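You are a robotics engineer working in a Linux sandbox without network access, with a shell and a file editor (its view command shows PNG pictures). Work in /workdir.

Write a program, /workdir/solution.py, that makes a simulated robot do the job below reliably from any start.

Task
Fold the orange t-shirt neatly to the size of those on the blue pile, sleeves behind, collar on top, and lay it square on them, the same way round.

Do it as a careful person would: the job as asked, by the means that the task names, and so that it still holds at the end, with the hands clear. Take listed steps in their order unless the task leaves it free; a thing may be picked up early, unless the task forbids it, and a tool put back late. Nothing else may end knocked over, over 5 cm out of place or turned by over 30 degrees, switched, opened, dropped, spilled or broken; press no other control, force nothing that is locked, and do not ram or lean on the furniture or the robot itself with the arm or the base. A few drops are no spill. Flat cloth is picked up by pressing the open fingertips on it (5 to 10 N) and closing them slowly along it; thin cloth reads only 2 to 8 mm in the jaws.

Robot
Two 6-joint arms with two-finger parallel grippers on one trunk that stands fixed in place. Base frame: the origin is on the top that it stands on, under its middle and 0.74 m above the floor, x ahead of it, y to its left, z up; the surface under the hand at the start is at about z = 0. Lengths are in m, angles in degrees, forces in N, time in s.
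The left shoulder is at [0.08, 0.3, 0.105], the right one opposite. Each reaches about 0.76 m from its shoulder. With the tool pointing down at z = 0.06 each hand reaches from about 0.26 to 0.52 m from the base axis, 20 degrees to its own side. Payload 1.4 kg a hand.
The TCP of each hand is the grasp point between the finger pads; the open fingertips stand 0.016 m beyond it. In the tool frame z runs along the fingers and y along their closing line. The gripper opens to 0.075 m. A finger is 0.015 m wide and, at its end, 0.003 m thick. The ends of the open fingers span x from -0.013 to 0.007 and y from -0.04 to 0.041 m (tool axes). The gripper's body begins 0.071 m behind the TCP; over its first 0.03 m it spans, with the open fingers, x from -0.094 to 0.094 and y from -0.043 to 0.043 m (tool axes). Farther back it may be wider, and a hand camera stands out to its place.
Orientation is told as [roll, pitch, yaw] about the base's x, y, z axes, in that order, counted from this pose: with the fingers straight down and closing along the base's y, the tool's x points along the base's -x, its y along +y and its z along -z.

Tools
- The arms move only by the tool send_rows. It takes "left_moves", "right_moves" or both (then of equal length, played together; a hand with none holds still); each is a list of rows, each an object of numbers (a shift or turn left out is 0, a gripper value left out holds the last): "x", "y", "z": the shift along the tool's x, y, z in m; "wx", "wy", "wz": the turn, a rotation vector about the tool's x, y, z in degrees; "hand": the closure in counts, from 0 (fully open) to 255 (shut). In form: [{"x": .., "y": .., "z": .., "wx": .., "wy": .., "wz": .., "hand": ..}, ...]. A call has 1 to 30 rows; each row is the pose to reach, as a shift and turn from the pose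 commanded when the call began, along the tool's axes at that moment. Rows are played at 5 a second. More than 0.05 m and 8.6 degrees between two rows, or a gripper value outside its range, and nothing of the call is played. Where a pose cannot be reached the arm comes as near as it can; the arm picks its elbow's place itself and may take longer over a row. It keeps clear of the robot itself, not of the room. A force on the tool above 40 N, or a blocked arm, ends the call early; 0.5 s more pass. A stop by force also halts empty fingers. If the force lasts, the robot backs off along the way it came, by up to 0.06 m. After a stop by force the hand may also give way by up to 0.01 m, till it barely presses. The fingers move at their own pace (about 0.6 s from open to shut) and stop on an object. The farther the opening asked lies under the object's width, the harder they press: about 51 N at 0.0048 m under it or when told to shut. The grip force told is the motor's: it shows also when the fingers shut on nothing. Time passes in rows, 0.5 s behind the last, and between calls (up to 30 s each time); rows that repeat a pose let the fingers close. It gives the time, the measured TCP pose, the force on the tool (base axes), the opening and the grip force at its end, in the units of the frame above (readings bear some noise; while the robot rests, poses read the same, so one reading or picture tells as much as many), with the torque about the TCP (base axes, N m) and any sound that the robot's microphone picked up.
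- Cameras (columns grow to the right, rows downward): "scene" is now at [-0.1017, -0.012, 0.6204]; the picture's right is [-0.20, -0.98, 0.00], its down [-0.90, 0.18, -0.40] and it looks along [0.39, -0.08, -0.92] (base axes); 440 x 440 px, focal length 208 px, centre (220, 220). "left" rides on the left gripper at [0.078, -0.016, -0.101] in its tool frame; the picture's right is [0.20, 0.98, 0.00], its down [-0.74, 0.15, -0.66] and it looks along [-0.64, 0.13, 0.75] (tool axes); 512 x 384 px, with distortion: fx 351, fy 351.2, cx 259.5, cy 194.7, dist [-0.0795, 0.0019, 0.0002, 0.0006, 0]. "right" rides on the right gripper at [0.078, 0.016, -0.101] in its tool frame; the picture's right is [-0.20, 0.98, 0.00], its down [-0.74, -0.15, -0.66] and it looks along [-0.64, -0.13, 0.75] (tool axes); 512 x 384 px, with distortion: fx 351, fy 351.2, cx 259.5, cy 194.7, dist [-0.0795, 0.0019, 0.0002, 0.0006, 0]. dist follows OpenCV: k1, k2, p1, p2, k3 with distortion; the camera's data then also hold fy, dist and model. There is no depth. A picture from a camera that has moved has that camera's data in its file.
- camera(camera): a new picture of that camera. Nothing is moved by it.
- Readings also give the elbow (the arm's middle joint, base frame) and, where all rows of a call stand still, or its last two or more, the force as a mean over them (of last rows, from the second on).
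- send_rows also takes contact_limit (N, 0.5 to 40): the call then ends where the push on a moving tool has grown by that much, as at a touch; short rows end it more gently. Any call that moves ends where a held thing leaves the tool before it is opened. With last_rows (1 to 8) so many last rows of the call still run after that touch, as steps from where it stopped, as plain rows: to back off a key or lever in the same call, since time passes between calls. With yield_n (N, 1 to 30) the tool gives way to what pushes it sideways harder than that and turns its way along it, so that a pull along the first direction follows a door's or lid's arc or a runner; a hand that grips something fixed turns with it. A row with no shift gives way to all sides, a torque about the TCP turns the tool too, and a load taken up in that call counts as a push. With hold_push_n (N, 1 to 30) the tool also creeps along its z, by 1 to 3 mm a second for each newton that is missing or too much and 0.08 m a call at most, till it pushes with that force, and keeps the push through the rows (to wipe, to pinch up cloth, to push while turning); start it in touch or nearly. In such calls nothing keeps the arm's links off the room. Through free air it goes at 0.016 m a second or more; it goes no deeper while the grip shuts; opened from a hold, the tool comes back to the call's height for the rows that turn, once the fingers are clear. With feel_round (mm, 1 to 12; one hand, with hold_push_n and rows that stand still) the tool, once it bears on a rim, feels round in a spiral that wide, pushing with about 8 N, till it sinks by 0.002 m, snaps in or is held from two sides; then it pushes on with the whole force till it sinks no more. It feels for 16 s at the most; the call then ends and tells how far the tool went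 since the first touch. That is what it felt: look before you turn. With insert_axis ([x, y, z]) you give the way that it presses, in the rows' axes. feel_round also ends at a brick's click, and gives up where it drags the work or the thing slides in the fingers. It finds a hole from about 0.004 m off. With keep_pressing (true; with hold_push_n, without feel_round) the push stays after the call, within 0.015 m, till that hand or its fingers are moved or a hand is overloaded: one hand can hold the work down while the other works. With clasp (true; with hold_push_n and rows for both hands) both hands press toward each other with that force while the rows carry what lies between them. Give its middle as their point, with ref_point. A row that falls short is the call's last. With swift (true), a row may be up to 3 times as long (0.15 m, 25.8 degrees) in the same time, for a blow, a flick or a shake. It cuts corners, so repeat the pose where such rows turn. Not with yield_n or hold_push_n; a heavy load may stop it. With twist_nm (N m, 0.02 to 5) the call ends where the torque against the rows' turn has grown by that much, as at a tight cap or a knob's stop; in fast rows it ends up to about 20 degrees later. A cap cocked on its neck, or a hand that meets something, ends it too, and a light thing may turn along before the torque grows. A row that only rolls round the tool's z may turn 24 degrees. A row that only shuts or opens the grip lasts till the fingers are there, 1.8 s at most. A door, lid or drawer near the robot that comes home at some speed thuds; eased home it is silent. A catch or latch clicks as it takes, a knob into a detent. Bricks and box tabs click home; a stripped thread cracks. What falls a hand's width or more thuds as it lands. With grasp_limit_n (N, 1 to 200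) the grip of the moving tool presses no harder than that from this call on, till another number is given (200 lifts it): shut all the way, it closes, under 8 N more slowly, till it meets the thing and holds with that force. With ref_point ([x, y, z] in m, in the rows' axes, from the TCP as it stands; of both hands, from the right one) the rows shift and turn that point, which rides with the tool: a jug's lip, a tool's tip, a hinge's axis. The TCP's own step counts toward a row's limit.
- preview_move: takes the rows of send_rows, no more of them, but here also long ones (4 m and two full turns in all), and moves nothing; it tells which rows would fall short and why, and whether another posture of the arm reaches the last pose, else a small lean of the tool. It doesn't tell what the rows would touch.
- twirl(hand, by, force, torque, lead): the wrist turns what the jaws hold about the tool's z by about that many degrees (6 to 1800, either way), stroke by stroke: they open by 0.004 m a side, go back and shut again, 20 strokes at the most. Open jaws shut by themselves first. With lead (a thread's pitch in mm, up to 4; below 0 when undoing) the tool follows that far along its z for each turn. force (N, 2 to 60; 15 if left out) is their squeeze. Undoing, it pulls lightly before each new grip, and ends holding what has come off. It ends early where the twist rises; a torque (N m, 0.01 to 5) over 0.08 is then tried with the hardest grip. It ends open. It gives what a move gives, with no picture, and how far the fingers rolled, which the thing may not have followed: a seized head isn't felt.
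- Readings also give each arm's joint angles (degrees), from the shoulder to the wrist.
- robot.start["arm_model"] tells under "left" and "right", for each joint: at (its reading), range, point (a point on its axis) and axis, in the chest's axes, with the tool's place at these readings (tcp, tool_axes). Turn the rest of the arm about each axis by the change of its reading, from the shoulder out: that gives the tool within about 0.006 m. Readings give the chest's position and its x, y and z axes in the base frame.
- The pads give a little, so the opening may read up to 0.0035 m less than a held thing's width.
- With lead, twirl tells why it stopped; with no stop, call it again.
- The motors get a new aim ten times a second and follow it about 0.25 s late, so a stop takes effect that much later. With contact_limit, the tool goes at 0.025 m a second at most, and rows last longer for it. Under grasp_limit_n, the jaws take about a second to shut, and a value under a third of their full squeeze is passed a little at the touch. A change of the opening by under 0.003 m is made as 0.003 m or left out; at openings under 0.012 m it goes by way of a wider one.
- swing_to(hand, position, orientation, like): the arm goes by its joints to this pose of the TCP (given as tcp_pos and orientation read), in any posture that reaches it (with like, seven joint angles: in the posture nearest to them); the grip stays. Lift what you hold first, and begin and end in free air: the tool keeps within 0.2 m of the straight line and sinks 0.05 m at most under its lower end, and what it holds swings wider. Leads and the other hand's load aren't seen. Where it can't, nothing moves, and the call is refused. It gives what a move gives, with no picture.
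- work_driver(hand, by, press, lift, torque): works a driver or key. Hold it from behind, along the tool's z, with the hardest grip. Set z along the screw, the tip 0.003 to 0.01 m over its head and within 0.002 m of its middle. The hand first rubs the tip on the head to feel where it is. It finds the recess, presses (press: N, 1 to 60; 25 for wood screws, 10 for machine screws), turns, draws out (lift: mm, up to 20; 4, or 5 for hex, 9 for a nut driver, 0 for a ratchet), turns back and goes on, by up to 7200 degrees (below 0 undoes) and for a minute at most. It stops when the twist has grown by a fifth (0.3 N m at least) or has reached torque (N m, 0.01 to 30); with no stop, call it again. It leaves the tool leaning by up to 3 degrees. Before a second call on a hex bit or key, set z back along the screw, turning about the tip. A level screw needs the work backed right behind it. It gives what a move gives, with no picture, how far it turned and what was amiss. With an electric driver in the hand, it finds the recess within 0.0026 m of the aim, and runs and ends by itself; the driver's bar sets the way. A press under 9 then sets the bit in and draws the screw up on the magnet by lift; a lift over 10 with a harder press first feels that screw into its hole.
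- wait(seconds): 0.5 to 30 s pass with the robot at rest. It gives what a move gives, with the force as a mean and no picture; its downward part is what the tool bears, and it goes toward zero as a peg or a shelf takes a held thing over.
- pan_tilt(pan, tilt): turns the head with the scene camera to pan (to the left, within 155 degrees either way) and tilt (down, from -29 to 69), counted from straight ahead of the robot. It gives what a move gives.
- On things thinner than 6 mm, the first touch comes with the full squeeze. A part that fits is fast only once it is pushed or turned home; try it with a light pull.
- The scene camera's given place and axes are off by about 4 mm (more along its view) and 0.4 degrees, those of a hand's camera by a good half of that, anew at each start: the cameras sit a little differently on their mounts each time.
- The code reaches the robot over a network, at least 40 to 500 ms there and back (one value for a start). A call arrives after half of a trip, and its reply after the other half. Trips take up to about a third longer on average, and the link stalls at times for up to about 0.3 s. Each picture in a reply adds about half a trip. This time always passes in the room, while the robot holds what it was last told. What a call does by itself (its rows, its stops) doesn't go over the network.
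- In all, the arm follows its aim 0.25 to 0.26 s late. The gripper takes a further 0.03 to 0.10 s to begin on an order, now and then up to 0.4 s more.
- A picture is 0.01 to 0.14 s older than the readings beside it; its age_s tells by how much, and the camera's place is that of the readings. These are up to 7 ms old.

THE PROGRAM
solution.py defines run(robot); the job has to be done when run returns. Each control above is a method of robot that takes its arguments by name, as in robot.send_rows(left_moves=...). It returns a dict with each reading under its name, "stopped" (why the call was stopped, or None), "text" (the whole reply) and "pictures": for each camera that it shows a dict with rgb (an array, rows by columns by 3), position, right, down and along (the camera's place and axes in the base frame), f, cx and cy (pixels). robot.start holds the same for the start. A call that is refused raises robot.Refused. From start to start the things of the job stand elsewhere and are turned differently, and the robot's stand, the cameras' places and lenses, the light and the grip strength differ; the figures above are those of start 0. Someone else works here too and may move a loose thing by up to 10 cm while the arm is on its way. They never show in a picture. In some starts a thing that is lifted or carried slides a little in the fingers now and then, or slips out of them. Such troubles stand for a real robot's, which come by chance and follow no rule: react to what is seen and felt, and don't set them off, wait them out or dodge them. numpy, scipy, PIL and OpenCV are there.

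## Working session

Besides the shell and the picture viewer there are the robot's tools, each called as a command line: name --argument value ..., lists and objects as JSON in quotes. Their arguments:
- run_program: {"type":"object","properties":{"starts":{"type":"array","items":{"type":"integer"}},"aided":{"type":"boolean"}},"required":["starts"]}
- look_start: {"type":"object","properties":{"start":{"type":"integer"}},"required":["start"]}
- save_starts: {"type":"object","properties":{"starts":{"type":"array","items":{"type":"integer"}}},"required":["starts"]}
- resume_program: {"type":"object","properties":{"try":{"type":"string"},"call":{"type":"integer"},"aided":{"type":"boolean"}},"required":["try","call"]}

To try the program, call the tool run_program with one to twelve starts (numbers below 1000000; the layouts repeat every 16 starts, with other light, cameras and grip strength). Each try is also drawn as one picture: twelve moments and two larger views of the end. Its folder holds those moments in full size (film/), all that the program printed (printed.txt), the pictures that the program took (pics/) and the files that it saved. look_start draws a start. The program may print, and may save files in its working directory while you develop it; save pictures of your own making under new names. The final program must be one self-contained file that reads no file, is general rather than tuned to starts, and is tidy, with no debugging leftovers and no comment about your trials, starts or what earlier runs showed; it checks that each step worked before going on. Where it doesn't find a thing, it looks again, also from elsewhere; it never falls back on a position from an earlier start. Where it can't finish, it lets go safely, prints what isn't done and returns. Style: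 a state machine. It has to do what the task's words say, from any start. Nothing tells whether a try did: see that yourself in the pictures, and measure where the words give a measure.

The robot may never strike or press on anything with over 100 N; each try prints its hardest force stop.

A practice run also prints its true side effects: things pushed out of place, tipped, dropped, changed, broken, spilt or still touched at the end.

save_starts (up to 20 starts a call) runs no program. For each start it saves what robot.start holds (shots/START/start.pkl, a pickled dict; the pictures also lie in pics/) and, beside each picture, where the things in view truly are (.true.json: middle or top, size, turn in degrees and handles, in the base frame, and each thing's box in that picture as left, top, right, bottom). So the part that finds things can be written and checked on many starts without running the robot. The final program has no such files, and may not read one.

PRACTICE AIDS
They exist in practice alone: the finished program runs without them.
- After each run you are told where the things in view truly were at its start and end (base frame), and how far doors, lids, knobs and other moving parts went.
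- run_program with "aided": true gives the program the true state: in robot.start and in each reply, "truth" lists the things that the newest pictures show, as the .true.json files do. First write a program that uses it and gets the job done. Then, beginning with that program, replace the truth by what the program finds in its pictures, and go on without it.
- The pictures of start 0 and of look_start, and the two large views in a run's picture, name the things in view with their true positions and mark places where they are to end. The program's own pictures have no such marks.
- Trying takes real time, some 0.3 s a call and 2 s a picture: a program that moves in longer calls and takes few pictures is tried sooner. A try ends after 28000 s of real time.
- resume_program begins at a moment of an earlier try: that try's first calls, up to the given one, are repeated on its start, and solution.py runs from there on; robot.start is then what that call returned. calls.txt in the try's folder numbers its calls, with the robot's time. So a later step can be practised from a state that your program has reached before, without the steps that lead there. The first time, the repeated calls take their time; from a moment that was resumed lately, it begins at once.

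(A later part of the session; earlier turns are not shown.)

```bash
cd /workdir; cat src/f_job.py
```

```text
# ---------------------------------------------------------------- the job

HEAD_POSES = ((0, 55), (30, 55), (-30, 55), (0, 38))
CORNER_BITE = 0.028
HEAP_AREA = 0.042
FLAT_SCORE, FOLD_SCORE = 0.97, 0.8          # metres of outline that fit: on a flat shirt, and enough for the first fold
STRIP_SIZE = (0.39, 0.46), (0.158, 0.205)   # lengths and widths that are good enough
PACKET_SIZE = (0.205, 0.252), (0.165, 0.213)
EDGE_MISS, COLLAR_ASIDE = 0.023, 0.022      # at most this far from the pile's edges, and from the packet's middle
MOST_LAYS, MOST_SLIDES, MOST_CARRIES, MOST_ADJUSTMENTS, MOST_TROUBLES = 32, 3, 3, 3, 16


class Take:
    """A way to take the shirt up: the state that does it, the grips, and where the shirt is then laid."""

    def __init__(self, state, grips, lay, patch, hold=None, trusts=None):
        self.state, self.grips, self.lay, self.patch, self.hold, self.trusts = state, grips, lay, patch, hold, trusts
        self.spots = [grip.spot for grip in grips.values()]

    def feasible(self, hands):
        line = self.spots[0] - self.spots[-1]
        turn = self.lay.slant - heading(-left_of(line)) if line.any() else 0.0
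        try:
            choose_frames(hands, self.grips, self.lay.ends(np.linalg.norm(line)), turn)
        except Trouble:
            return False
        return True

    def repeats(self, missed):
        return any(len(old) == len(self.spots) and np.abs(np.subtract(old, self.spots)).max() < 0.02 for old in missed)


def kind_of(hold):
    return "top" if hold in TOP_HOLDS else "hem" if hold in HEM_HOLDS else hold


class Job:
    """The state machine: each state is a method that does one step and returns the next state."""

    def __init__(self, robot):
        self.robot, self.table = robot, Table()
        self.hands = Hands(robot, self.table)
        self.head = self.planner = self.picture = self.shirt = self.take = self.packet = self.way = None
        self.floor = 0.0                    # the height of what the shirt lies on
        self.down = None                    # the way from collar to hem, where the last step tells it
        self.missed = []                    # spots at which the cloth, as it lies now, could not be pinched
        self.ends = []                      # where the hands last let go, and how surely each held a corner
        self.fold_error = 0.0               # how much too far out the first fold has come to lie at the shoulder
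        self.holds_used, self.troubled = [], []
        self.lays = self.slides = self.carries = 0
        self.resume = self.assess

    # ---- looking

    def look(self):
        """A top view of the shirt with the hands out of the way; the head turns till shirt and pile are both seen."""
        park(self.hands)
        for head in HEAD_POSES:
            if head != self.head:
                self.robot.pan_tilt(pan=head[0], tilt=head[1])
                self.head = head
            self.take_picture()
            cloth = MAP_XY[orange_patch(top_view(self.picture, self.table.pile_top))]
            if self.table.pile is not None and len(cloth) * CELL ** 2 > 0.005:
                if self.planner is None or np.linalg.norm(self.table.pile.centre - self.planner.pile.centre) > 0.02:
                    self.planner, pile = Planner(self.hands), self.table.pile
                    self.robot.note("pile", pile.centre.round(3), np.degrees(heading(pile.axis)).round(), pile.length, pile.width, self.table.far, self.table.edge, self.table.room)  # DBG
                self.floor = self.table.floor(cloth.mean(0))
                return top_view(self.picture, self.floor + CLOTH_TOP)
        raise Trouble("the shirt or the pile is not to be seen")

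    def take_picture(self):
        self.picture, table = self.hands.picture("scene"), self.table
        if table.pile is None:
            measure_table(table, self.picture)
            table.pile = find_pile(self.picture, table.pile_top)
        else:
            table.pile = track_pile(self.picture, table.pile, table.pile_top)

    def goal(self):
        """The packet's place on the pile; its axis points away from the collar."""
        return self.packet.moved(self.table.pile.centre, -self.table.pile.axis)

    # ---- getting the shirt flat

    def assess(self):
        """Chooses the best thing to do with the shirt as it lies, of those that the arms can do."""
        view = self.look()
        self.shirt = Shirt(view, self.table, self.down)
        if self.shirt.score < 0.55 and self.down is not None:
            self.shirt, self.down = Shirt(view, self.table), None
        shirt = self.shirt  # DBG
        self.robot.note("FIT %.2f up %d exp %d" % (shirt.score, shirt.face_up, self.down is not None), [float(round(shirt.shows(uv, 0.05), 2)) for uv in HANDLES], "hem %.2f" % shirt.shows([0, SHIRT_LENGTH], 0.15, 0.022))  # DBG
        self.lays, self.slides, self.carries = self.lays + 1, 0, 0
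        if self.lays > MOST_LAYS:
            return self.give_up
        handles, doubts = self.open_handles()
        for self.take in itertools.chain(self.takes_to_fold(handles, doubts), self.takes_to_turn(handles, doubts), self.takes_to_spread()):
            if not self.take.repeats(self.missed) and self.take.feasible(self.hands):
                save_top(self.robot, view, "%s%s_%.2f%s" % (self.take.state.__name__[:4], "" if self.take.hold is None else "%d%d" % self.take.hold, shirt.score, "U" if shirt.face_up else "D"), self.take.spots, [shirt.point(SHIRT_OUTLINE)] if shirt.score > 0.55 else [])  # DBG
                return self.take.state
        self.missed = []
        raise Trouble("no hand can get at the shirt")

    def open_handles(self):
        """Grips for the shoulders, hem corners and sleeves, and how much it tells against each that it doesn't lie open."""
        shirt, corners, handles, doubts = self.shirt, corners_of(self.shirt.patch), {}, {}
        hem_open = shirt.shows([0, SHIRT_LENGTH], 0.15, within=0.022 if shirt.score < FOLD_SCORE else 0.036)
        for k, uv in enumerate(HANDLES):
            if not corners or shirt.score < (0.55 if self.down is not None else 0.6 if k in HEMS else 0.66):
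                continue
            if k in SHOULDERS:
                spots = shirt.point(uv + np.outer(np.arange(0, 0.05, 0.005), [0, 1]))
                covered = (sample(shirt.depth, spots) > 0.012) & (self.table.inside(spots) > 0.01)
                grip = Grip(spots[covered.argmax()], shirt.down)
                doubt = 6 * (0.8 - shirt.shows(uv, 0.045)) if covered.any() else BARRED
            else:
                grips = [Grip(tip + CORNER_BITE * inward, inward) for tip, inward, _ in corners]
                astray = [np.linalg.norm(grip.spot - shirt.point(uv)) for grip in grips]
                grip = grips[np.argmin(astray)]
                doubt = max(100 * (min(astray) - 0.04), 8 * (0.5 - hem_open)) if k in HEMS else 100 * (min(astray) - 0.06)
            if doubt <= np.clip(15 * (shirt.score - 0.68), 0, 3.5):
                handles[k], doubts[k] = grip, max(doubt, 0)
        return handles, doubts

    def takes_to_fold(self, handles, doubts):
        shirt, planner = self.shirt, self.planner
        shoulder, sleeve = np.array([FOLD_HOLD[0] - [self.fold_error, 0], SLEEVE_HOLD]) * [planner.first_side, 1]
        hem = HEMS[planner.first_side > 0]
        leniency = 0.02 * self.lays
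        self.robot.note("fold? hem", doubts.get(hem), "shoulder %.2f sleeve %.2f" % (shirt.shows(shoulder, 0.06), shirt.shows(sleeve, 0.08, within=0.025)))  # DBG
        if (shirt.face_up and shirt.score > FOLD_SCORE and doubts.get(hem, BARRED) <= leniency
                and min(shirt.shows(shoulder, 0.06), shirt.shows(sleeve, 0.08, within=0.025)) > 0.75 - leniency):
            grips = planner.by_hand([Grip(shirt.point(shoulder), shirt.across, opening=0.04, slack=15, border=False), handles[hem]])
            if planner.pair_cost(*(grip.spot for grip in grips)) < 3 + 5 * leniency:
                yield Take(self.fold_first_side, dict(zip(SIDES, grips)), planner.fold_lay, shirt.patch)

    def takes_to_turn(self, handles, doubts):
        """Two of the handles, those first that lead to the first fold soonest and haven't just been tried."""
        costs = {}
        for hold, to_go in self.planner.to_go.items():
            if set(hold) <= set(handles):
                costs[hold] = to_go + self.planner.pair_cost(*(handles[k].spot for k in hold)) + sum(doubts[k] for k in hold)
                costs[hold] += 14 * max(0, FLAT_SCORE - self.shirt.score) * (hold in SIDE_HOLDS)
                repeats = [kind_of(used) == kind_of(hold) for used in self.holds_used[-2:]]
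                costs[hold] += 0.8 * self.holds_used[-8:].count(hold) + 3 * any(repeats[-1:]) + BARRED * (sum(repeats) == 2)
        self.robot.note("holds", {k: float(c.round(1)) for k, c in costs.items() if c < BARRED}, "doubts", {k: round(float(c), 1) for k, c in doubts.items()})  # DBG
        for hold in sorted(costs, key=costs.get):
            if costs[hold] < BARRED:
                yield Take(self.turn_over, {side: handles[k] for side, k in zip(SIDES, hold)}, self.planner.best_lay[hold],
                           self.shirt.patch, hold=hold)

    def takes_to_spread(self):
        """Two points far apart that are likely corners of the shirt, or else one that a hand can get."""
        heaped = self.shirt.patch.sum() * CELL ** 2 < HEAP_AREA
        patch = orange_patch(top_view(self.picture, self.floor + HEAP_TOP)) if heaped else self.shirt.patch
        tips, inwards, sharpness = map(np.array, zip(*corners_of(patch)))
        bite, opening, rise = (0.035, 0.065, 0.002) if heaped else (CORNER_BITE, 0.048, 0.0)
        grips = [Grip(spot, inward, opening, floor=self.table.floor(spot) + rise) for spot, inward in zip(tips + bite * inwards, inwards)]
        hung = distance_to_segment(tips, self.ends[0][0], self.ends[-1][0] + 1e-6) if self.ends else np.ones(len(tips))
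        trusts, fresh = 0.3 * sharpness + 0.7 * hung / hung.max(), np.ones(len(tips), bool)
        for end, trust in self.ends:
            held = np.linalg.norm(tips - end, axis=1) < 0.06
            trusts[held], fresh[held] = trust * (0.8 + 0.2 * sharpness[held]), False
        merits = {}
        for i, j in itertools.permutations(range(len(grips)), 2):
            span = np.linalg.norm(grips[i].spot - grips[j].spot)
            if span > 0.12 and (fresh[i] or fresh[j]):
                merits[("left", i), ("right", j)] = (trusts[i] + trusts[j] + min(span, 0.45)
                                                     - 0.5 * self.planner.pair_cost(grips[i].spot, grips[j].spot))
        for side, k in itertools.product(SIDES, range(len(grips))):
            merits[(side, k),] = trusts[k] - 2 - 0.3 * sample(self.planner.pinching[side], grips[k].spot)
        for picks in sorted(merits, key=merits.get, reverse=True):
            yield Take(self.spread, {side: grips[k] for side, k in picks}, self.planner.usual_lay, None if heaped else patch,
                       trusts=[trusts[k] for _, k in picks])

    def pick_up(self):
        self.missed.append(self.take.spots)
        pinch(self.hands, self.take.grips, self.take.patch)
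        self.ends, self.missed, self.down = [], [], None
        return Held(self.hands, tuple(self.take.grips))

    def spread(self):
        """Hangs the cloth up by two of its corners and lays it out."""
        held = self.pick_up()
        held.hang(self.take.lay, 0.43, 0.04)
        wide, depth = held.span > 0.455, loose_depth(held.span)
        lay, held.span = self.planner.loose_lay(held.span)
        held.lay_down(lay, depth)
        let_go(self.hands, held.sides)
        self.ends = [(lay.ends(held.span)[side], trust * (0.95 if wide else 0.55)) for side, trust in zip(held.sides, self.take.trusts)]
        self.holds_used.append(None)
        return self.assess

    def turn_over(self):
        """Hangs the shirt up by two of its handles and lays it down flat."""
        lay, points = self.take.lay, HANDLES[list(self.take.hold)]
        held = self.pick_up()
        self.holds_used.append(self.take.hold)
        held.hang(lay, hanging_depth(points), 0.015)
        held.lay_down(lay, hanging_depth(points))
        let_go(self.hands, SIDES)
        self.ends, self.down = [(end, 0.6) for end in lay.ends(held.span).values()], lay.way(points, [0, 1])
        return self.assess

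    # ---- folding

    def fold_first_side(self):
        """Hangs the shirt up by the first fold's line and lays it face down, that side on its back."""
        lay, hold = self.take.lay, self.planner.fold_hold
        held = self.pick_up()
        self.holds_used = []
        held.hang(lay, hanging_depth(hold), 0.008)
        held.lay_down(lay, hanging_depth(hold))
        self.down, hem_hand = lay.way(hold, [0, 1]), other(self.planner.collar_hand)
        fold_over(self.hands, lay.way(hold, [-self.planner.first_side, 0]), {hem_hand: HEM_HOLD[0] - STRIP_WIDTH / 2 - 0.004})
        let_go(self.hands, SIDES)
        return self.fold_second_side

    def fold_second_side(self):
        """Takes the far sleeve and hem corner and turns that side over."""
        view, planner = self.look(), self.planner
        shirt, mirror = Shirt(view, self.table, self.down, face_up=False), [planner.first_side, 1]
        u, v = (shirt.own(outline_of(shirt.patch)) * mirror).T
        on_edge, ends = (u > 0.04) & (v > 0.06) & (v < 0.39), np.array([0.05, 0.41])
        edge = np.polyval(np.polyfit(v[on_edge], u[on_edge], 1), ends) if on_edge.sum() > 50 else 0 * ends
        line = shirt.point(np.c_[edge - edge.mean() / 2 - 0.75 * STRIP_WIDTH, ends] * mirror)
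        sleeve, hem = np.argmax(-u - (v > 0.22)), np.argmax(v - u)
        spots = shirt.point(np.array([[u[sleeve] + 0.028, v[sleeve]], [u[hem] + 0.02, v[hem] - 0.014]]) * mirror)
        self.robot.note("FOLD1 fit %.2f" % shirt.score, "edge", edge.round(3), "sleeve %.3f %.3f hem %.3f %.3f" % (u[sleeve], v[sleeve], u[hem], v[hem]))  # DBG
        save_top(self.robot, view, "second_%.2f" % shirt.score, spots, [shirt.point(SHIRT_OUTLINE), line])  # DBG
        errors = edge - STRIP_WIDTH / 2 - 0.005
        if (shirt.score < 0.72 or not -0.18 < u[hem] < -0.13 or v[hem] < 0.39
                or shirt.shows(SLEEVE_HOLD * [-planner.first_side, 1], 0.07, within=0.015) < 0.75):
            return self.assess
        if (np.abs(errors) > [0.02, 0.03]).any():
            self.fold_error = np.clip(self.fold_error + 0.5 * errors[0], -0.012, 0.012)
            return self.assess
        self.down, inward, across = shirt.down, planner.first_side * shirt.across, left_of(unit(line[1] - line[0]))
        grips = {side: Grip(spot, inward, opening=0.04, slack=45) for side, spot in zip(SIDES, planner.by_hand(spots))}
        choose_frames(self.hands, grips, {side: grip.spot + STRIP_WIDTH * inward for side, grip in grips.items()})
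        reach = {side: abs((grip.spot - line[0]) @ across) for side, grip in grips.items()}
        pinch(self.hands, grips, shirt.patch)
        fold_over(self.hands, inward, reach)
        let_go(self.hands, SIDES)
        return self.fold_across

    def fold_across(self):
        """Takes the strip's shoulders and carries them back to its hem, which brings the collar on top."""
        view = self.look()
        strip = Folded(self.picture, [0.008], -self.down)
        self.robot.note("STRIP", strip.centre.round(3), np.degrees(heading(strip.axis)).round(), "%.3f x %.3f fill %.2f over %.3f" % (strip.length, strip.width, strip.fill, strip.overhang))  # DBG
        save_top(self.robot, view, "strip", [], [strip.corners()[[0, 1, 2, 3, 0]]])  # DBG
        if not strip.neat(*STRIP_SIZE):
            return self.assess
        self.down = -strip.axis
        grips, ends, rolls, frames = choose_crossing(self.hands, self.planner, strip)
        spots = np.array([grips[side].spot for side in SIDES])
        goals = sight_goals(self.hands, trial_paths(ends[:, 1], frames, self.down), strip.patch)
        pinch(self.hands, grips, strip.patch)
        errors = np.stack([[grips[side].spot for side in SIDES] - spots, goals - ends[:, 1]], 1)
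        ways = (cross_paths(grips, ends + shifts + nearer * strip.axis, rolls, frames)
                for shifts in (errors, errors * [[0], [1]], errors - errors.mean(0), 0) for nearer in (0, 0.02, 0.04))
        self.hands.follow(self.hands.first_open(ways), step=0.035)
        let_go(self.hands, SIDES, gap=0.035)
        return self.smooth

    def smooth(self):
        """Strokes the upper half toward the collar, which may have curled back."""
        view = self.look()
        packet = Folded(self.picture, PACKET_LEVELS, -self.down)
        self.robot.note("CROSSED %.3f x %.3f fill %.2f over %.3f" % (packet.length, packet.width, packet.fill, packet.overhang))  # DBG
        save_top(self.robot, view, "crossed", [], [packet.corners()[[0, 1, 2, 3, 0]]])  # DBG
        if packet.length > PACKET_SIZE[0][0]:
            return self.inspect
        start, end = (packet.point(packet.length / 2 - way, 0) for way in (0.125, 0.255))
        side = min(SIDES, key=lambda side: sample(self.planner.reach[side], np.array([start, end])).sum())
        grip = Grip(start, left_of(packet.axis), opening=0.055, slack=10, border=False)
        choose_frames(self.hands, {side: grip}, {side: end})
        stroke(self.hands, side, grip, end, 0.0, 0.008)
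        return self.inspect

    # ---- laying it on the pile

    def inspect(self):
        """Measures the packet where it lies: the job is done, or it has to be moved, or folded anew."""
        view = self.look()
        self.packet = packet = Folded(self.picture, self.floor + PACKET_LEVELS, -self.down)
        self.down, pile = -packet.axis, self.table.pile
        miss = np.abs(pile.own(packet.corners()) - pile.own(pile.corners()[[2, 3, 0, 1]])).max()
        self.robot.note("PACKET %.3f x %.3f fill %.2f over %.3f" % (packet.length, packet.width, packet.fill, packet.overhang), "print", print_shows(view, orange_patch(view)), "miss %.3f" % miss, "off", self.goal().own(packet.centre).round(3), "turn %.0f" % np.degrees(nearest_turn(heading(packet.axis) - heading(-pile.axis), 0)))  # DBG
        save_top(self.robot, top_view(self.picture, self.floor + 0.014), "packet", [], [packet.corners()[[0, 1, 2, 3, 0]], pile.corners()[[0, 1, 2, 3, 0]]])  # DBG
        self.robot.note("COLLAR %.3f" % collar_aside(view, packet))  # DBG
        if packet.neat(*PACKET_SIZE) and print_shows(view, orange_patch(view)) and collar_aside(view, packet) < COLLAR_ASIDE:
            if miss < EDGE_MISS:
                return self.finish
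            if not self.floor and self.carries < MOST_CARRIES:
                self.way = choose_carry(self.hands, self.planner, packet, self.goal(), self.slides < MOST_SLIDES)
                return self.carry if isinstance(self.way, Carry) else self.slide
        self.down = None
        return self.assess

    def slide(self):
        """Slides the packet over the table to where both hands can take it up well."""
        slide, self.slides = self.way, self.slides + 1
        stroke(self.hands, slide.side, slide.grip, slide.place.centre, slide.turn, -0.008)
        self.down = -slide.place.axis
        return self.inspect

    def carry(self):
        """Carries the packet onto the pile, and sets it right there, as the scene camera sees it, before it lets go."""
        carry = self.way
        pinch(self.hands, carry.grips, self.packet.patch, PACKET_LEVELS)
        self.carries, self.down = self.carries + 1, -carry.goal.axis
        carry.bring()
        for _ in range(MOST_ADJUSTMENTS):
            seen = seen_on_pile(self.hands.picture("scene"), carry.goal, self.table.pile_top)
            self.robot.note("SEEN", carry.goal.own(seen.centre).round(3), "%.0f" % np.degrees(nearest_turn(heading(seen.axis) - heading(carry.goal.axis), 0))); true_pose(self.robot)  # DBG
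            if np.abs(seen.corners() - carry.goal.corners()).max() < 0.012 or not carry.adjust(seen):
                break
        let_go(self.hands, SIDES, gap=0.035)
        return self.inspect

    # ---- endings and troubles

    def finish(self):
        print("The shirt is folded and lies square on the pile.")

    def after_trouble(self, state):
        """The state to go to when this one has failed; the later steps are tried again if the cloth still allows it."""
        self.troubled.append((state, self.lays))
        if state == self.give_up:
            return None
        if state != self.recover:
            again = {self.fold_second_side: state, self.fold_across: state, self.smooth: state, self.slide: self.inspect,
                     self.carry: self.inspect, self.inspect: self.inspect}
            self.resume = again.get(state, self.assess) if self.troubled.count(self.troubled[-1]) < 3 else self.assess
        return self.recover if len(self.troubled) < MOST_TROUBLES else self.give_up

    def recover(self):
        self.put_down()
        return self.resume

    def give_up(self):
        print("Not done: the shirt does not lie neatly folded on the pile.")
        self.put_down()
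        park(self.hands)

    def put_down(self):
        """Lays down what the hands hold and opens them."""
        hands = self.hands
        holding = tuple(side for side in SIDES if hands.holds(side))
        height = max((hands.tip(side)[2] for side in holding), default=0)
        try:
            if height > 0.2:
                park(hands, [side for side in SIDES if side not in holding])
                held = Held(hands, holding)
                lay, held.span = self.planner.loose_lay(held.span)
                held.lay_down(lay, np.clip(height - HANG_CLEAR, 0.3, 0.42))
            elif holding:
                spots = {side: hands.tip(side)[:2] for side in holding}
                hands.follow({side: [(at(spot, self.table.floor(spot) + 0.025), None, None)] for side, spot in spots.items()})
        finally:
            hands.follow({side: [(hands.tip(side) + [0, 0, 0.003], None, FULL_OPENING)] * 3 for side in SIDES})


def run(robot):
    robot = Spy(robot)  # DBG
    job = Job(robot)
    state = job.assess
    while state is not None:
        robot.note("STATE", state.__name__)  # DBG
        if robot.clock > TIME_CAP and state == job.assess: print("CAP"); break  # DBG
        try:
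            state = state()
        except (Trouble, robot.r.Refused) as trouble:
            robot.note("TROUBLE", trouble)  # DBG
            print(f"{state.__name__}: {trouble}")
            state = job.after_trouble(state)
        except Exception:  # DBG
            robot.note("EXC", traceback.format_exc()); print("EXC"); break  # DBG
```

```bash
cd /workdir; cat src/a_arm.py src/b_see.py
```

```text
import contextlib
import itertools

import cv2
import numpy as np
from scipy import ndimage, optimize
from scipy.spatial.transform import Rotation

# ---------------------------------------------------------------- the arms

SIDES = ("left", "right")
SIGN = {"left": 1, "right": -1}
ARM_BASE = {"left": np.array([0.06, 0.3]), "right": np.array([0.06, -0.3])}
SHOULDER = np.array([0.02, 0.105])          # out from the first axis, and up
UPPER_ARM, FOREARM, FOREARM_BEND = 0.264, 0.2522, np.radians(13.76)
WRIST_LINK = 0.074
TIP_BEYOND_TCP = 0.016
WRIST_TO_TIP = np.array([0.044, 0.0, 0.166 + TIP_BEYOND_TCP])   # tool axes
JOINT_LOW = np.radians([-140, -60, 20, -85, -80, -114])
JOINT_HIGH = np.radians([140, 115, 168, 85, 80, 114])
UPRIGHT = [0, 0, 1]
TOOL_DOWN = np.diag([-1.0, 1.0, -1.0])
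TOOL_AHEAD = np.array([[0.0, 0, 1], [0, 1, 0], [-1, 0, 0]])
FULL_OPENING = 0.075
ELBOW_SIDEWAYS = 0.365                      # the elbows may always go this far out
GRIPPER_BALLS = np.array([[0, 0.035, -0.015], [0, -0.035, -0.015], [-0.078, 0.052, -0.073], [-0.078, -0.052, -0.073],
                          [-0.06, 0, -0.1], [-0.01, 0.055, -0.085], [-0.01, -0.055, -0.085], [0.087, -0.02, -0.122],
                          [-0.045, 0, -0.176]])          # of the left hand; the right one mirrors it
ARM_RADII = np.array([0.018, 0.018, 0.019, 0.019, 0.036, 0.018, 0.018, 0.016, 0.041,    # gripper
                      0.042, 0.049, 0.09, 0.08, 0.04, 0.04])                            # wrist, upper arm, forearm
HULL_BALLS = np.array([[0, 0, -0.1], [-0.075, 0.035, -0.1], [-0.075, -0.035, -0.1], [0.08, 0, -0.124], -WRIST_TO_TIP])
HULL_RADII = np.array([0.05, 0.025, 0.025, 0.028, 0.048])                               # housing, camera, wrist
ARM_ROOM = 0.006                            # kept free between the arms
HEAD_POST = np.array([[0.024, 0, 0], [-0.194, 0, 0.5]])
ROW_TURN = np.radians(8.1)
STATION_GAPS = (0.05, 0.017)                # the wrist is checked this often along a path; more often where it is tight
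WRIST_OFFSETS = np.radians(np.stack(np.meshgrid(
    np.arange(-50, 121, 10), np.arange(-45, 46, 15), np.arange(-45, 46, 15)), -1).reshape(-1, 3))


class Trouble(Exception):
    """A step that cannot be carried out as planned."""


class Stopped(Trouble):
    """A move that ended early."""


def unit(v):
    v = np.asarray(v, float)
    return v / (np.linalg.norm(v, axis=-1, keepdims=True) + 1e-12)


def heading(v):
    return np.arctan2(v[..., 1], v[..., 0])


def direction(angle):
    return np.stack([np.cos(angle), np.sin(angle)], -1)


def left_of(v):
    return np.asarray(v)[..., ::-1] * [-1, 1]


def at(xy, z):
    return np.insert(np.asarray(xy, float), 2, z, axis=-1)


def turned(axis, angle):
    return Rotation.from_rotvec(unit(axis) * np.asarray(angle, float)[..., None]).as_matrix()


def nearest_turn(angle, to):
    return to + (angle - to + np.pi) % (2 * np.pi) - np.pi


def resampled(values, given, wanted):
    return np.stack([np.interp(wanted, given, column) for column in values.T], -1)


def tool_frame(yaw, tilt):
    """Tool axes with the fingers leaning by tilt toward yaw and closing level, across yaw."""
    angles = np.stack(np.broadcast_arrays(-np.asarray(tilt, float), yaw), -1)
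    return Rotation.from_euler("yz", angles).as_matrix() @ TOOL_DOWN


def solve_arm(side, tip, frame):
    """Closed-form inverse kinematics for any number of poses: joints, reachable, elbow, wrist."""
    wrist = tip - frame @ WRIST_TO_TIP
    out = wrist[..., :2] - ARM_BASE[side]
    swing = np.arctan2(out[..., 1], out[..., 0])
    ahead = np.stack([np.cos(swing), np.sin(swing), 0 * swing], -1)
    across = np.stack([-np.sin(swing), np.cos(swing), 0 * swing], -1)
    fingers = frame[..., 2]
    splay = np.arcsin(np.clip((fingers * across).sum(-1), -1, 1))
    pitch = np.arctan2(fingers[..., 2], (fingers * ahead).sum(-1))
    r = np.linalg.norm(out, axis=-1) - WRIST_LINK * np.cos(pitch) - SHOULDER[0]
    z = wrist[..., 2] - WRIST_LINK * np.sin(pitch) - SHOULDER[1]
    cos_bend = (r * r + z * z - UPPER_ARM ** 2 - FOREARM ** 2) / (2 * UPPER_ARM * FOREARM)
    bend = np.arccos(np.clip(cos_bend, -1, 1))
    upper = np.arctan2(z, r) + np.arctan2(FOREARM * np.sin(bend), UPPER_ARM + FOREARM * np.cos(bend))
    fore = upper - bend - FOREARM_BEND
    below = ahead * np.sin(pitch)[..., None] - np.cos(pitch)[..., None] * [0, 0, 1]
    roll = np.arctan2(-(frame[..., 1] * below).sum(-1), (frame[..., 0] * below).sum(-1))
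    joints = np.stack([swing, np.pi / 2 - upper, bend + FOREARM_BEND, fore - pitch, splay, roll], -1)
    elbow = at(ARM_BASE[side], SHOULDER[1]) + ahead * (SHOULDER[0] + UPPER_ARM * np.cos(upper))[..., None]
    elbow[..., 2] += UPPER_ARM * np.sin(upper)
    reachable = ((joints > JOINT_LOW) & (joints < JOINT_HIGH)).all(-1) & (np.abs(cos_bend) < 0.96)
    return joints, reachable, elbow, wrist


def distance_to_segment(points, a, b):
    along, offset = (b - a)[..., None, :], points - a[..., None, :]
    t = np.clip((offset * along).sum(-1) / (along * along).sum(-1), 0, 1)
    return np.linalg.norm(offset - t[..., None] * along, axis=-1)


def balls_on_hand(tip, frame, centres):
    return tip[..., None, :] + np.swapaxes(frame @ centres.T, -1, -2)


def arm_balls(side, tip, frame):
    joints, _, elbow, wrist = solve_arm(side, tip, frame)
    swing, pitch = joints[..., 0], np.pi / 2 - joints[..., 1:4].sum(-1)
    link = np.stack([np.cos(swing) * np.cos(pitch), np.sin(swing) * np.cos(pitch), np.sin(pitch)], -1)
    back = np.stack([-np.cos(swing) * np.sin(pitch), -np.sin(swing) * np.sin(pitch), np.cos(pitch)], -1)
    upper_arm = elbow + 0.6 * (at(ARM_BASE[side], SHOULDER[1]) - elbow)
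    forearm = [elbow + share * (wrist - 0.072 * link - elbow) for share in (0.48, 0.72)]
    gripper = balls_on_hand(tip, frame, GRIPPER_BALLS * [1, SIGN[side], 1])
    return np.concatenate([gripper, np.stack([wrist + 0.065 * back, wrist - 0.072 * link, elbow, upper_arm, *forearm], -2)], -2)


def room_between(balls, others):
    """The gap between two arms, each given by its balls."""
    gaps = np.linalg.norm(balls[..., :, None, :] - others[..., None, :, :], axis=-1)
    return (gaps - ARM_RADII[:, None] - ARM_RADII).min((-1, -2))


def room_to_body(side, balls):
    """How far the hand stays from its upper arm, from the arms' feet and columns, and from the head's post."""
    hand, elbow = balls[..., :9, :], balls[..., 11, :]
    gaps = [distance_to_segment(hand, at(ARM_BASE[side], SHOULDER[1]), elbow) - 0.052, distance_to_segment(hand, *HEAD_POST) - 0.039]
    for base, girth in ((ARM_BASE[side], 0.057), (ARM_BASE[other(side)], 0.075)):
        foot = at(base, 0.016)
        gaps += [distance_to_segment(hand, foot + [-0.011, 0.06, 0], foot + [-0.011, -0.06, 0]) - 0.064,
                 distance_to_segment(hand, foot, at(base, SHOULDER[1])) - girth]
    wrist = distance_to_segment(balls[..., 9:11, :], *HEAD_POST) - 0.039
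    return (np.concatenate([np.min(gaps, 0), wrist], -1) - ARM_RADII[:11]).min(-1)


class Oblong:
    """A rectangle on the table; axis points along its length."""

    def __init__(self, centre, axis, length, width):
        self.centre, self.axis, self.length, self.width = np.asarray(centre, float), unit(axis), length, width

    def point(self, along, across):
        return self.centre + along * self.axis + across * left_of(self.axis)

    def own(self, xy):
        return (xy - self.centre) @ np.c_[self.axis, left_of(self.axis)]

    def corners(self):
        return self.point(np.array([[0.5], [0.5], [-0.5], [-0.5]]) * self.length, np.array([[0.5], [-0.5], [-0.5], [0.5]]) * self.width)

    def moved(self, centre, axis):
        return Oblong(centre, axis, self.length, self.width)

    def distance(self, xy):
        """Distance from its border, negative inside."""
        beyond = np.abs(self.own(xy)) - [self.length / 2, self.width / 2]
        return np.linalg.norm(np.maximum(beyond, 0), axis=-1) + np.minimum(beyond.max(-1), 0)


class Table:
    """What stands round the hands: the top with its edges, the room at the sides, and the pile."""

    def __init__(self):
        self.far, self.edge, self.room = 0.5, dict.fromkeys(SIDES, 0.4), dict.fromkeys(SIDES, 0.42)
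        self.pile, self.pile_top = None, 0.042

    def inside(self, xy):
        return np.minimum.reduce([self.far - xy[..., 0], self.edge["left"] - xy[..., 1], self.edge["right"] + xy[..., 1]])

    def floor(self, xy):
        return self.pile_top * (self.pile.distance(xy) < 0)

    def usable(self, side, tip, frame):
        _, reachable, elbow, _ = solve_arm(side, tip, frame)
        hull = balls_on_hand(tip, frame, HULL_BALLS)
        gaps = [hull[..., 2], self.room["left"] - hull[..., 1], self.room["right"] + hull[..., 1]]
        if self.pile is not None:
            gaps.append(np.hypot(np.maximum(self.pile.distance(hull[..., :2]), 0),
                                 np.maximum(hull[..., 2] - self.pile_top, 0)) - 0.008)
        clear = (np.min(gaps, 0) - HULL_RADII).min(-1) > 0.006
        clear &= SIGN[side] * elbow[..., 1] < max(ELBOW_SIDEWAYS, self.room[side] - 0.06)
        return reachable & clear & (room_to_body(side, arm_balls(side, tip, frame)) > 0.015)


def wrist_angles(side, tip, frame):
    """Pitch in the arm's plane, splay out of it and roll, the last two kept within their ranges."""
    joints = solve_arm(side, tip, frame)[0]
    pitch = np.pi / 2 - joints[1] - joints[2] - joints[3]
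    return np.r_[pitch, np.clip(joints[4:], JOINT_LOW[4:] + 1e-3, JOINT_HIGH[4:] - 1e-3)]


def wrist_frame(side, tip, angles):
    local = Rotation.from_euler("YZX", angles.reshape(-1, 3) * [-1, 1, 1]).as_matrix() @ TOOL_AHEAD
    local = local.reshape(*angles.shape, 3)
    out = tip[..., :2] - ARM_BASE[side]
    aside = np.clip((local @ WRIST_TO_TIP)[..., 1] / np.linalg.norm(out, axis=-1), -1, 1)
    swing = np.arctan2(out[..., 1], out[..., 0]) - np.arcsin(aside)
    return Rotation.from_euler("z", swing.reshape(-1, 1)).as_matrix().reshape(local.shape) @ local


def eased_wrist(table, side, tips, wanted, others):
    """Wrist angles along a path that keep it in reach and clear, as near to the wanted ones as may be."""
    angles = wanted[1:, None] + WRIST_OFFSETS
    spots = np.broadcast_to(tips[1:, None], angles.shape)
    frames = wrist_frame(side, spots, angles)
    usable = table.usable(side, spots, frames)
    offsets, totals, trail = np.zeros((1, 3)), np.zeros(1), []
    for k, good in enumerate(usable):
        if not good.any():
            raise Trouble(f"the {side} hand cannot reach {tips[k + 1].round(3)}")
        options = WRIST_OFFSETS[good]
        cost = (options ** 2).sum(-1) * (10 if tips[k + 1, 2] < 0.03 else 1)
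        if others is not None:
            room = room_between(arm_balls(side, spots[k, good], frames[k, good]), others[k + 1])
            cost = cost + 400 * np.maximum(0, ARM_ROOM + 0.012 - room)
        best = cost.argsort()[:150]
        steps = totals[:, None] + 4 * ((offsets[:, None] - options[best]) ** 2).sum(-1)
        offsets, totals = options[best], steps.min(0) + cost[best]
        trail.append((offsets, steps.argmin(0)))
    eased, choice = wanted.copy(), totals.argmin()
    for k in range(len(trail), 0, -1):
        eased[k] += trail[k - 1][0][choice]
        choice = trail[k - 1][1][choice]
    return eased


def other(side):
    return SIDES[1 - SIDES.index(side)]


class Hands:
    """Moves the fingertips along paths in the base frame and keeps track of the commanded poses."""

    def __init__(self, robot, table):
        self.robot, self.table = robot, table
        self.reading = robot.start
        self.aim = {side: self.measured(side) for side in SIDES}
        self.opening = dict.fromkeys(SIDES, FULL_OPENING)
        self.adrift = set(SIDES)            # hands whose aims are taken from readings, so some millimetres off

    def measured(self, side):
        frame = Rotation.from_euler("xyz", self.reading[side + "_orientation"], degrees=True).as_matrix() @ TOOL_DOWN
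        return np.array(self.reading[side + "_tcp_pos"]) + TIP_BEYOND_TCP * frame[:, 2], frame

    def tip(self, side):
        return self.aim[side][0].copy()

    def lag(self, side):
        return self.aim[side][0] - self.measured(side)[0]

    def width(self, side):
        return self.reading[side + "_gripper_width"]

    def holds(self, side):
        return self.opening[side] == 0 and self.width(side) > 0.0004

    def picture(self, camera):
        return self.robot.camera(camera=camera)["pictures"][camera]

    def swing(self, side, tip, frame):
        angles = Rotation.from_matrix(frame @ TOOL_DOWN).as_euler("xyz", degrees=True)
        tcp = tip - TIP_BEYOND_TCP * frame[:, 2]
        self.reading = self.robot.swing_to(hand=side, position=tcp.tolist(), orientation=angles.tolist())
        self.aim[side] = (tip, frame)
        self.adrift.discard(side)

    def plan(self, paths, step=0.045, swift=False):
        """Rows for paths: per hand, equally many waypoints (tip, frame or None, opening or None)."""
        waypoints = {side: self._states(side, path) for side, path in paths.items()}
        for gap in STATION_GAPS:
            states = self._timed(waypoints, gap, step, swift)
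            if self._room(states).min() > min(ARM_ROOM, self._room({}).min() - 0.002):
                return {side: list(zip(*self._poses(side, state), state[:, 6])) for side, state in states.items()}
        raise Trouble("the arms would come too near each other")

    def _timed(self, states, gap, step, swift):
        """The eased states, one for each row."""
        lengths = np.max([np.linalg.norm(np.diff(state[:, :3], axis=0), axis=1) for state in states.values()], 0)
        corners = np.r_[0, np.cumsum(np.ceil(lengths / gap + 1e-6))].astype(int)
        states = {side: resampled(state, corners, np.arange(corners[-1] + 1)) for side, state in states.items()}
        self._ease(states)
        fine = np.linspace(0, corners[-1], 8 * corners[-1] + 1)
        sizes = np.max([self._row_sizes(side, resampled(state, np.arange(len(state)), fine), step, swift)
                        for side, state in states.items()], 0)
        progress = np.r_[0, np.cumsum(sizes + 1e-6)]
        marks = [np.linspace(a, b, int(b - a + 0.999) + 1 + (b - a < 1e-3))[1:]
                 for a, b in zip(progress[8 * corners[:-1]], progress[8 * corners[1:]])]
        times = np.interp(np.concatenate(marks), progress, fine)
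        return {side: resampled(state, np.arange(len(state)), times) for side, state in states.items()}

    def can_follow(self, paths):
        try:
            return bool(self.plan(paths))
        except Trouble:
            return False

    def first_open(self, ways):
        """The first of these paths that the hands can follow."""
        for paths in ways:
            if self.can_follow(paths):
                return paths
        raise Trouble("no way is open to the hands")

    def _states(self, side, path):
        """Tip, wrist angles and opening: as they are now, then at each waypoint."""
        (tip, frame), opening = self.aim[side], self.opening[side]
        states = [np.r_[tip, wrist_angles(side, tip, frame), opening]]
        for tip, new_frame, new_opening in path:
            frame = frame if new_frame is None else new_frame
            opening = opening if new_opening is None else new_opening
            states.append(np.r_[tip, wrist_angles(side, np.asarray(tip, float), frame), opening])
        return np.array(states)

    @staticmethod
    def _poses(side, state):
        return state[:, :3], wrist_frame(side, state[:, :3], state[:, 3:6])

    def _balls(self, side, states):
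        return arm_balls(side, *(self._poses(side, states[side]) if side in states else self.aim[side]))

    def _room(self, states):
        return room_between(*(self._balls(side, states) for side in SIDES))

    def _ease(self, states):
        """Turns the wrists away from what was asked where the reach or the other arm needs it."""
        wanted = {side: state[:, 3:6].copy() for side, state in states.items()}
        for side, state in states.items():
            if not self.table.usable(side, *self._poses(side, state[1:])).all():
                state[:, 3:6] = eased_wrist(self.table, side, state[:, :3], wanted[side], None)
        for side in 2 * list(states):
            if self._room(states)[1:].min() > ARM_ROOM + 0.004:
                return
            others = np.broadcast_to(self._balls(other(side), states), (len(states[side]), len(ARM_RADII), 3))
            states[side][:, 3:6] = eased_wrist(self.table, side, states[side][:, :3], wanted[side], others)

    def _row_sizes(self, side, state, step, swift):
        tips, frames = self._poses(side, state)
        shifts = np.linalg.norm(np.diff(tips - TIP_BEYOND_TCP * frames[:, :, 2], axis=0), axis=1)
        turns = Rotation.from_matrix(np.swapaxes(frames[:-1], 1, 2) @ frames[1:]).magnitude()
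        return np.maximum(shifts / step, turns / (3 * ROW_TURN if swift else ROW_TURN))

    def follow(self, paths, step=0.045, swift=False):
        self.play(self.plan(paths, step, swift), swift)

    def play(self, rows, swift=False):
        for first in range(0, len(next(iter(rows.values()))), 30):
            call = {"swift": True} if swift else {}
            for side, part in rows.items():
                part = part[first:first + 30]
                call[side + "_moves"] = [self._row(side, *pose) for pose in part]
                self.aim[side], self.opening[side] = part[-1][:2], part[-1][2]
            self.reading = self.robot.send_rows(**call)
            astray = max(np.linalg.norm(self.lag(side)) for side in rows) > 0.05
            if self.reading["stopped"] or astray or "out of reach" in self.reading["text"]:
                self.adrift.update(rows)
                self.aim.update({side: self.measured(side) for side in rows})
                raise Stopped(f"a move ended early: {self.reading['stopped'] or 'it fell short'}")

    def _row(self, side, tip, frame, opening):
        tip0, frame0 = self.aim[side]
        shift = frame0.T @ (tip - tip0 - TIP_BEYOND_TCP * (frame - frame0)[:, 2])
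        turn = Rotation.from_matrix(frame0.T @ frame).as_rotvec(degrees=True)
        values = [*shift, *turn, np.clip(255 * (1 - opening / FULL_OPENING), 0, 255)]
        return dict(zip(("x", "y", "z", "wx", "wy", "wz", "hand"), map(float, values)))
# ---------------------------------------------------------------- seeing

CELL = 0.002                                # the top view's grid
MAP_X, MAP_Y = 0.8, 0.6                     # its far and left borders
MAP_SHAPE = (420, 600)
FINGER_HULL = np.array([[x, y, z] for z, xs, ys in ((0.0, (-0.004, 0.004), (-0.001, 0.004)),
                                                    (-0.075, (-0.02, 0.02), (-0.001, 0.026)))
                        for x in xs for y in ys])


def to_cell(xy):
    """Column and row of the top view."""
    xy = np.asarray(xy, float)
    return np.stack([MAP_Y - xy[..., 1], MAP_X - xy[..., 0]], -1) / CELL


def from_cell(cell):
    cell = np.asarray(cell, float)
    return np.stack([MAP_X - cell[..., 1] * CELL, MAP_Y - cell[..., 0] * CELL], -1)


MAP_XY = from_cell(np.stack(np.meshgrid(np.arange(MAP_SHAPE[1]), np.arange(MAP_SHAPE[0])), -1))


def project(picture, points):
    ray = points - picture["position"]
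    depth = np.maximum(ray @ picture["along"], 1e-3)
    x, y = ray @ picture["right"] / depth, ray @ picture["down"] / depth
    if "dist" in picture:
        r2 = np.minimum(x * x + y * y, 2.0)
        bulge = 1 + picture["dist"][0] * r2 + picture["dist"][1] * r2 * r2
        x, y = x * bulge, y * bulge
    return np.stack([picture["cx"] + picture["f"] * x, picture["cy"] + picture.get("fy", picture["f"]) * y], -1)


def top_view(picture, height):
    """The picture as a map of the level plane at that height."""
    pixels = project(picture, np.dstack([MAP_XY, np.full(MAP_SHAPE, height)])) - 0.5
    return cv2.remap(np.ascontiguousarray(picture["rgb"]), pixels.astype(np.float32), None, cv2.INTER_CUBIC)


def disc(radius):
    return cv2.getStructuringElement(cv2.MORPH_ELLIPSE, (2 * radius + 1, 2 * radius + 1))


def largest_patch(mask):
    count, labels, stats, _ = cv2.connectedComponentsWithStats(mask.astype(np.uint8))
    if count < 2:
        return np.zeros(mask.shape, bool)
    return labels == 1 + stats[1:, cv2.CC_STAT_AREA].argmax()


def is_orange(view):
    r, g, b = np.moveaxis(view.astype(np.float32), -1, 0)
    return (r - b > 0.42 * r) & (r - g > 0.27 * r) & (r > 35)


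def is_blue(view):
    r, g, b = np.moveaxis(view.astype(np.float32), -1, 0)
    return (b - r > 0.4 * b) & (b > 50)


def orange_patch(view):
    closed = cv2.morphologyEx(is_orange(view).astype(np.uint8), cv2.MORPH_CLOSE, disc(2))
    return ndimage.binary_fill_holes(largest_patch(closed))


def blue_patch(view):
    opened = cv2.morphologyEx(is_blue(view).astype(np.uint8), cv2.MORPH_OPEN, disc(2))
    return ndimage.binary_fill_holes(largest_patch(opened))


def finger_pixels(picture, tip, frame, opening):
    """Where the hand's own fingers cover its picture."""
    covered = np.zeros(picture["rgb"].shape[:2], np.uint8)
    for sign in (-1, 1):
        corners = FINGER_HULL * [1, sign, 1] + [0, sign * opening / 2, 0]
        outline = cv2.convexHull(project(picture, tip + corners @ frame.T).astype(np.int32))
        cv2.fillConvexPoly(covered, outline, 1)
    return cv2.dilate(covered, disc(5)) > 0


def seen_shift(picture, hidden, patch, levels, spot):
    """How far from its place in the patch a hand's camera sees the outline round this spot, and how well it fits."""
    signs = np.where(is_orange(picture["rgb"]), 1.0, -1.0) * ~hidden
    seen = np.min([top_view({**picture, "rgb": signs.astype(np.float32)}, level) for level in levels], 0)
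    seen *= np.exp(-((MAP_XY - spot) ** 2).sum(-1) / (2 * 0.04 ** 2))
    search, reach = 16, 45
    centre = tuple(np.round(to_cell(spot)).astype(float))
    window = cv2.getRectSubPix(seen, (2 * reach + 1,) * 2, centre)
    outline = cv2.getRectSubPix(np.where(patch, 1, -1).astype(np.float32), (2 * (reach + search) + 1,) * 2, centre)
    cells = np.stack(np.meshgrid(*[np.arange(-search, search + 1)] * 2), -1)
    score = cv2.matchTemplate(outline, window, cv2.TM_CCORR) - 0.35 * (cells ** 2).sum(-1)
    return CELL * cells.reshape(-1, 2)[score.argmax()][::-1], score.max() / (np.abs(window).sum() + 1e-6)


def sample(grid, xy):
    cell = np.round(to_cell(xy)).astype(int)
    return grid[cell[..., 1].clip(0, MAP_SHAPE[0] - 1), cell[..., 0].clip(0, MAP_SHAPE[1] - 1)]


def is_dark(view):
    """Dark as the grippers are, and the floor."""
    near = (np.abs(MAP_XY - [0.27, 0]) < [0.17, 0.35]).all(-1)
    return view.max(-1) < 0.5 * np.percentile(view[near, 1], 70)


def matched(body, spots, signs, evidence, reach, turn, reluctance):
    """The body, shifted and turned so that its spots (in its own axes) agree best with a map of evidence."""
    evidence, best = cv2.GaussianBlur(evidence.astype(np.float32), (0, 0), 1.5), np.zeros(3)
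    for scale, steps in ((1, 21), (0.2, 15)):
        shifts, turns = np.linspace(-1, 1, steps) * reach * scale, np.linspace(-1, 1, 9) * turn * scale
        changes = best + np.stack(np.meshgrid(shifts, shifts, turns), -1).reshape(-1, 3)
        axes = direction(heading(body.axis) + changes[:, 2:])
        places = body.centre + changes[:, None, :2] + spots[:, :1] * axes + spots[:, 1:] * left_of(axes)
        scores = (sample(evidence, places) * signs).mean(-1) - reluctance * np.linalg.norm(changes * [1, 1, 0.08], axis=1)
        best = changes[scores.argmax()]
    return body.moved(body.centre + best[:2], direction(heading(body.axis) + best[2]))


def signed_distance(mask):
    """Distance to the mask's border in m, positive inside."""
    inside = cv2.distanceTransform(mask.astype(np.uint8), cv2.DIST_L2, 5)
    outside = cv2.distanceTransform((~mask).astype(np.uint8), cv2.DIST_L2, 5)
    return (inside - outside + np.where(mask, -0.5, 0.5)) * CELL
```

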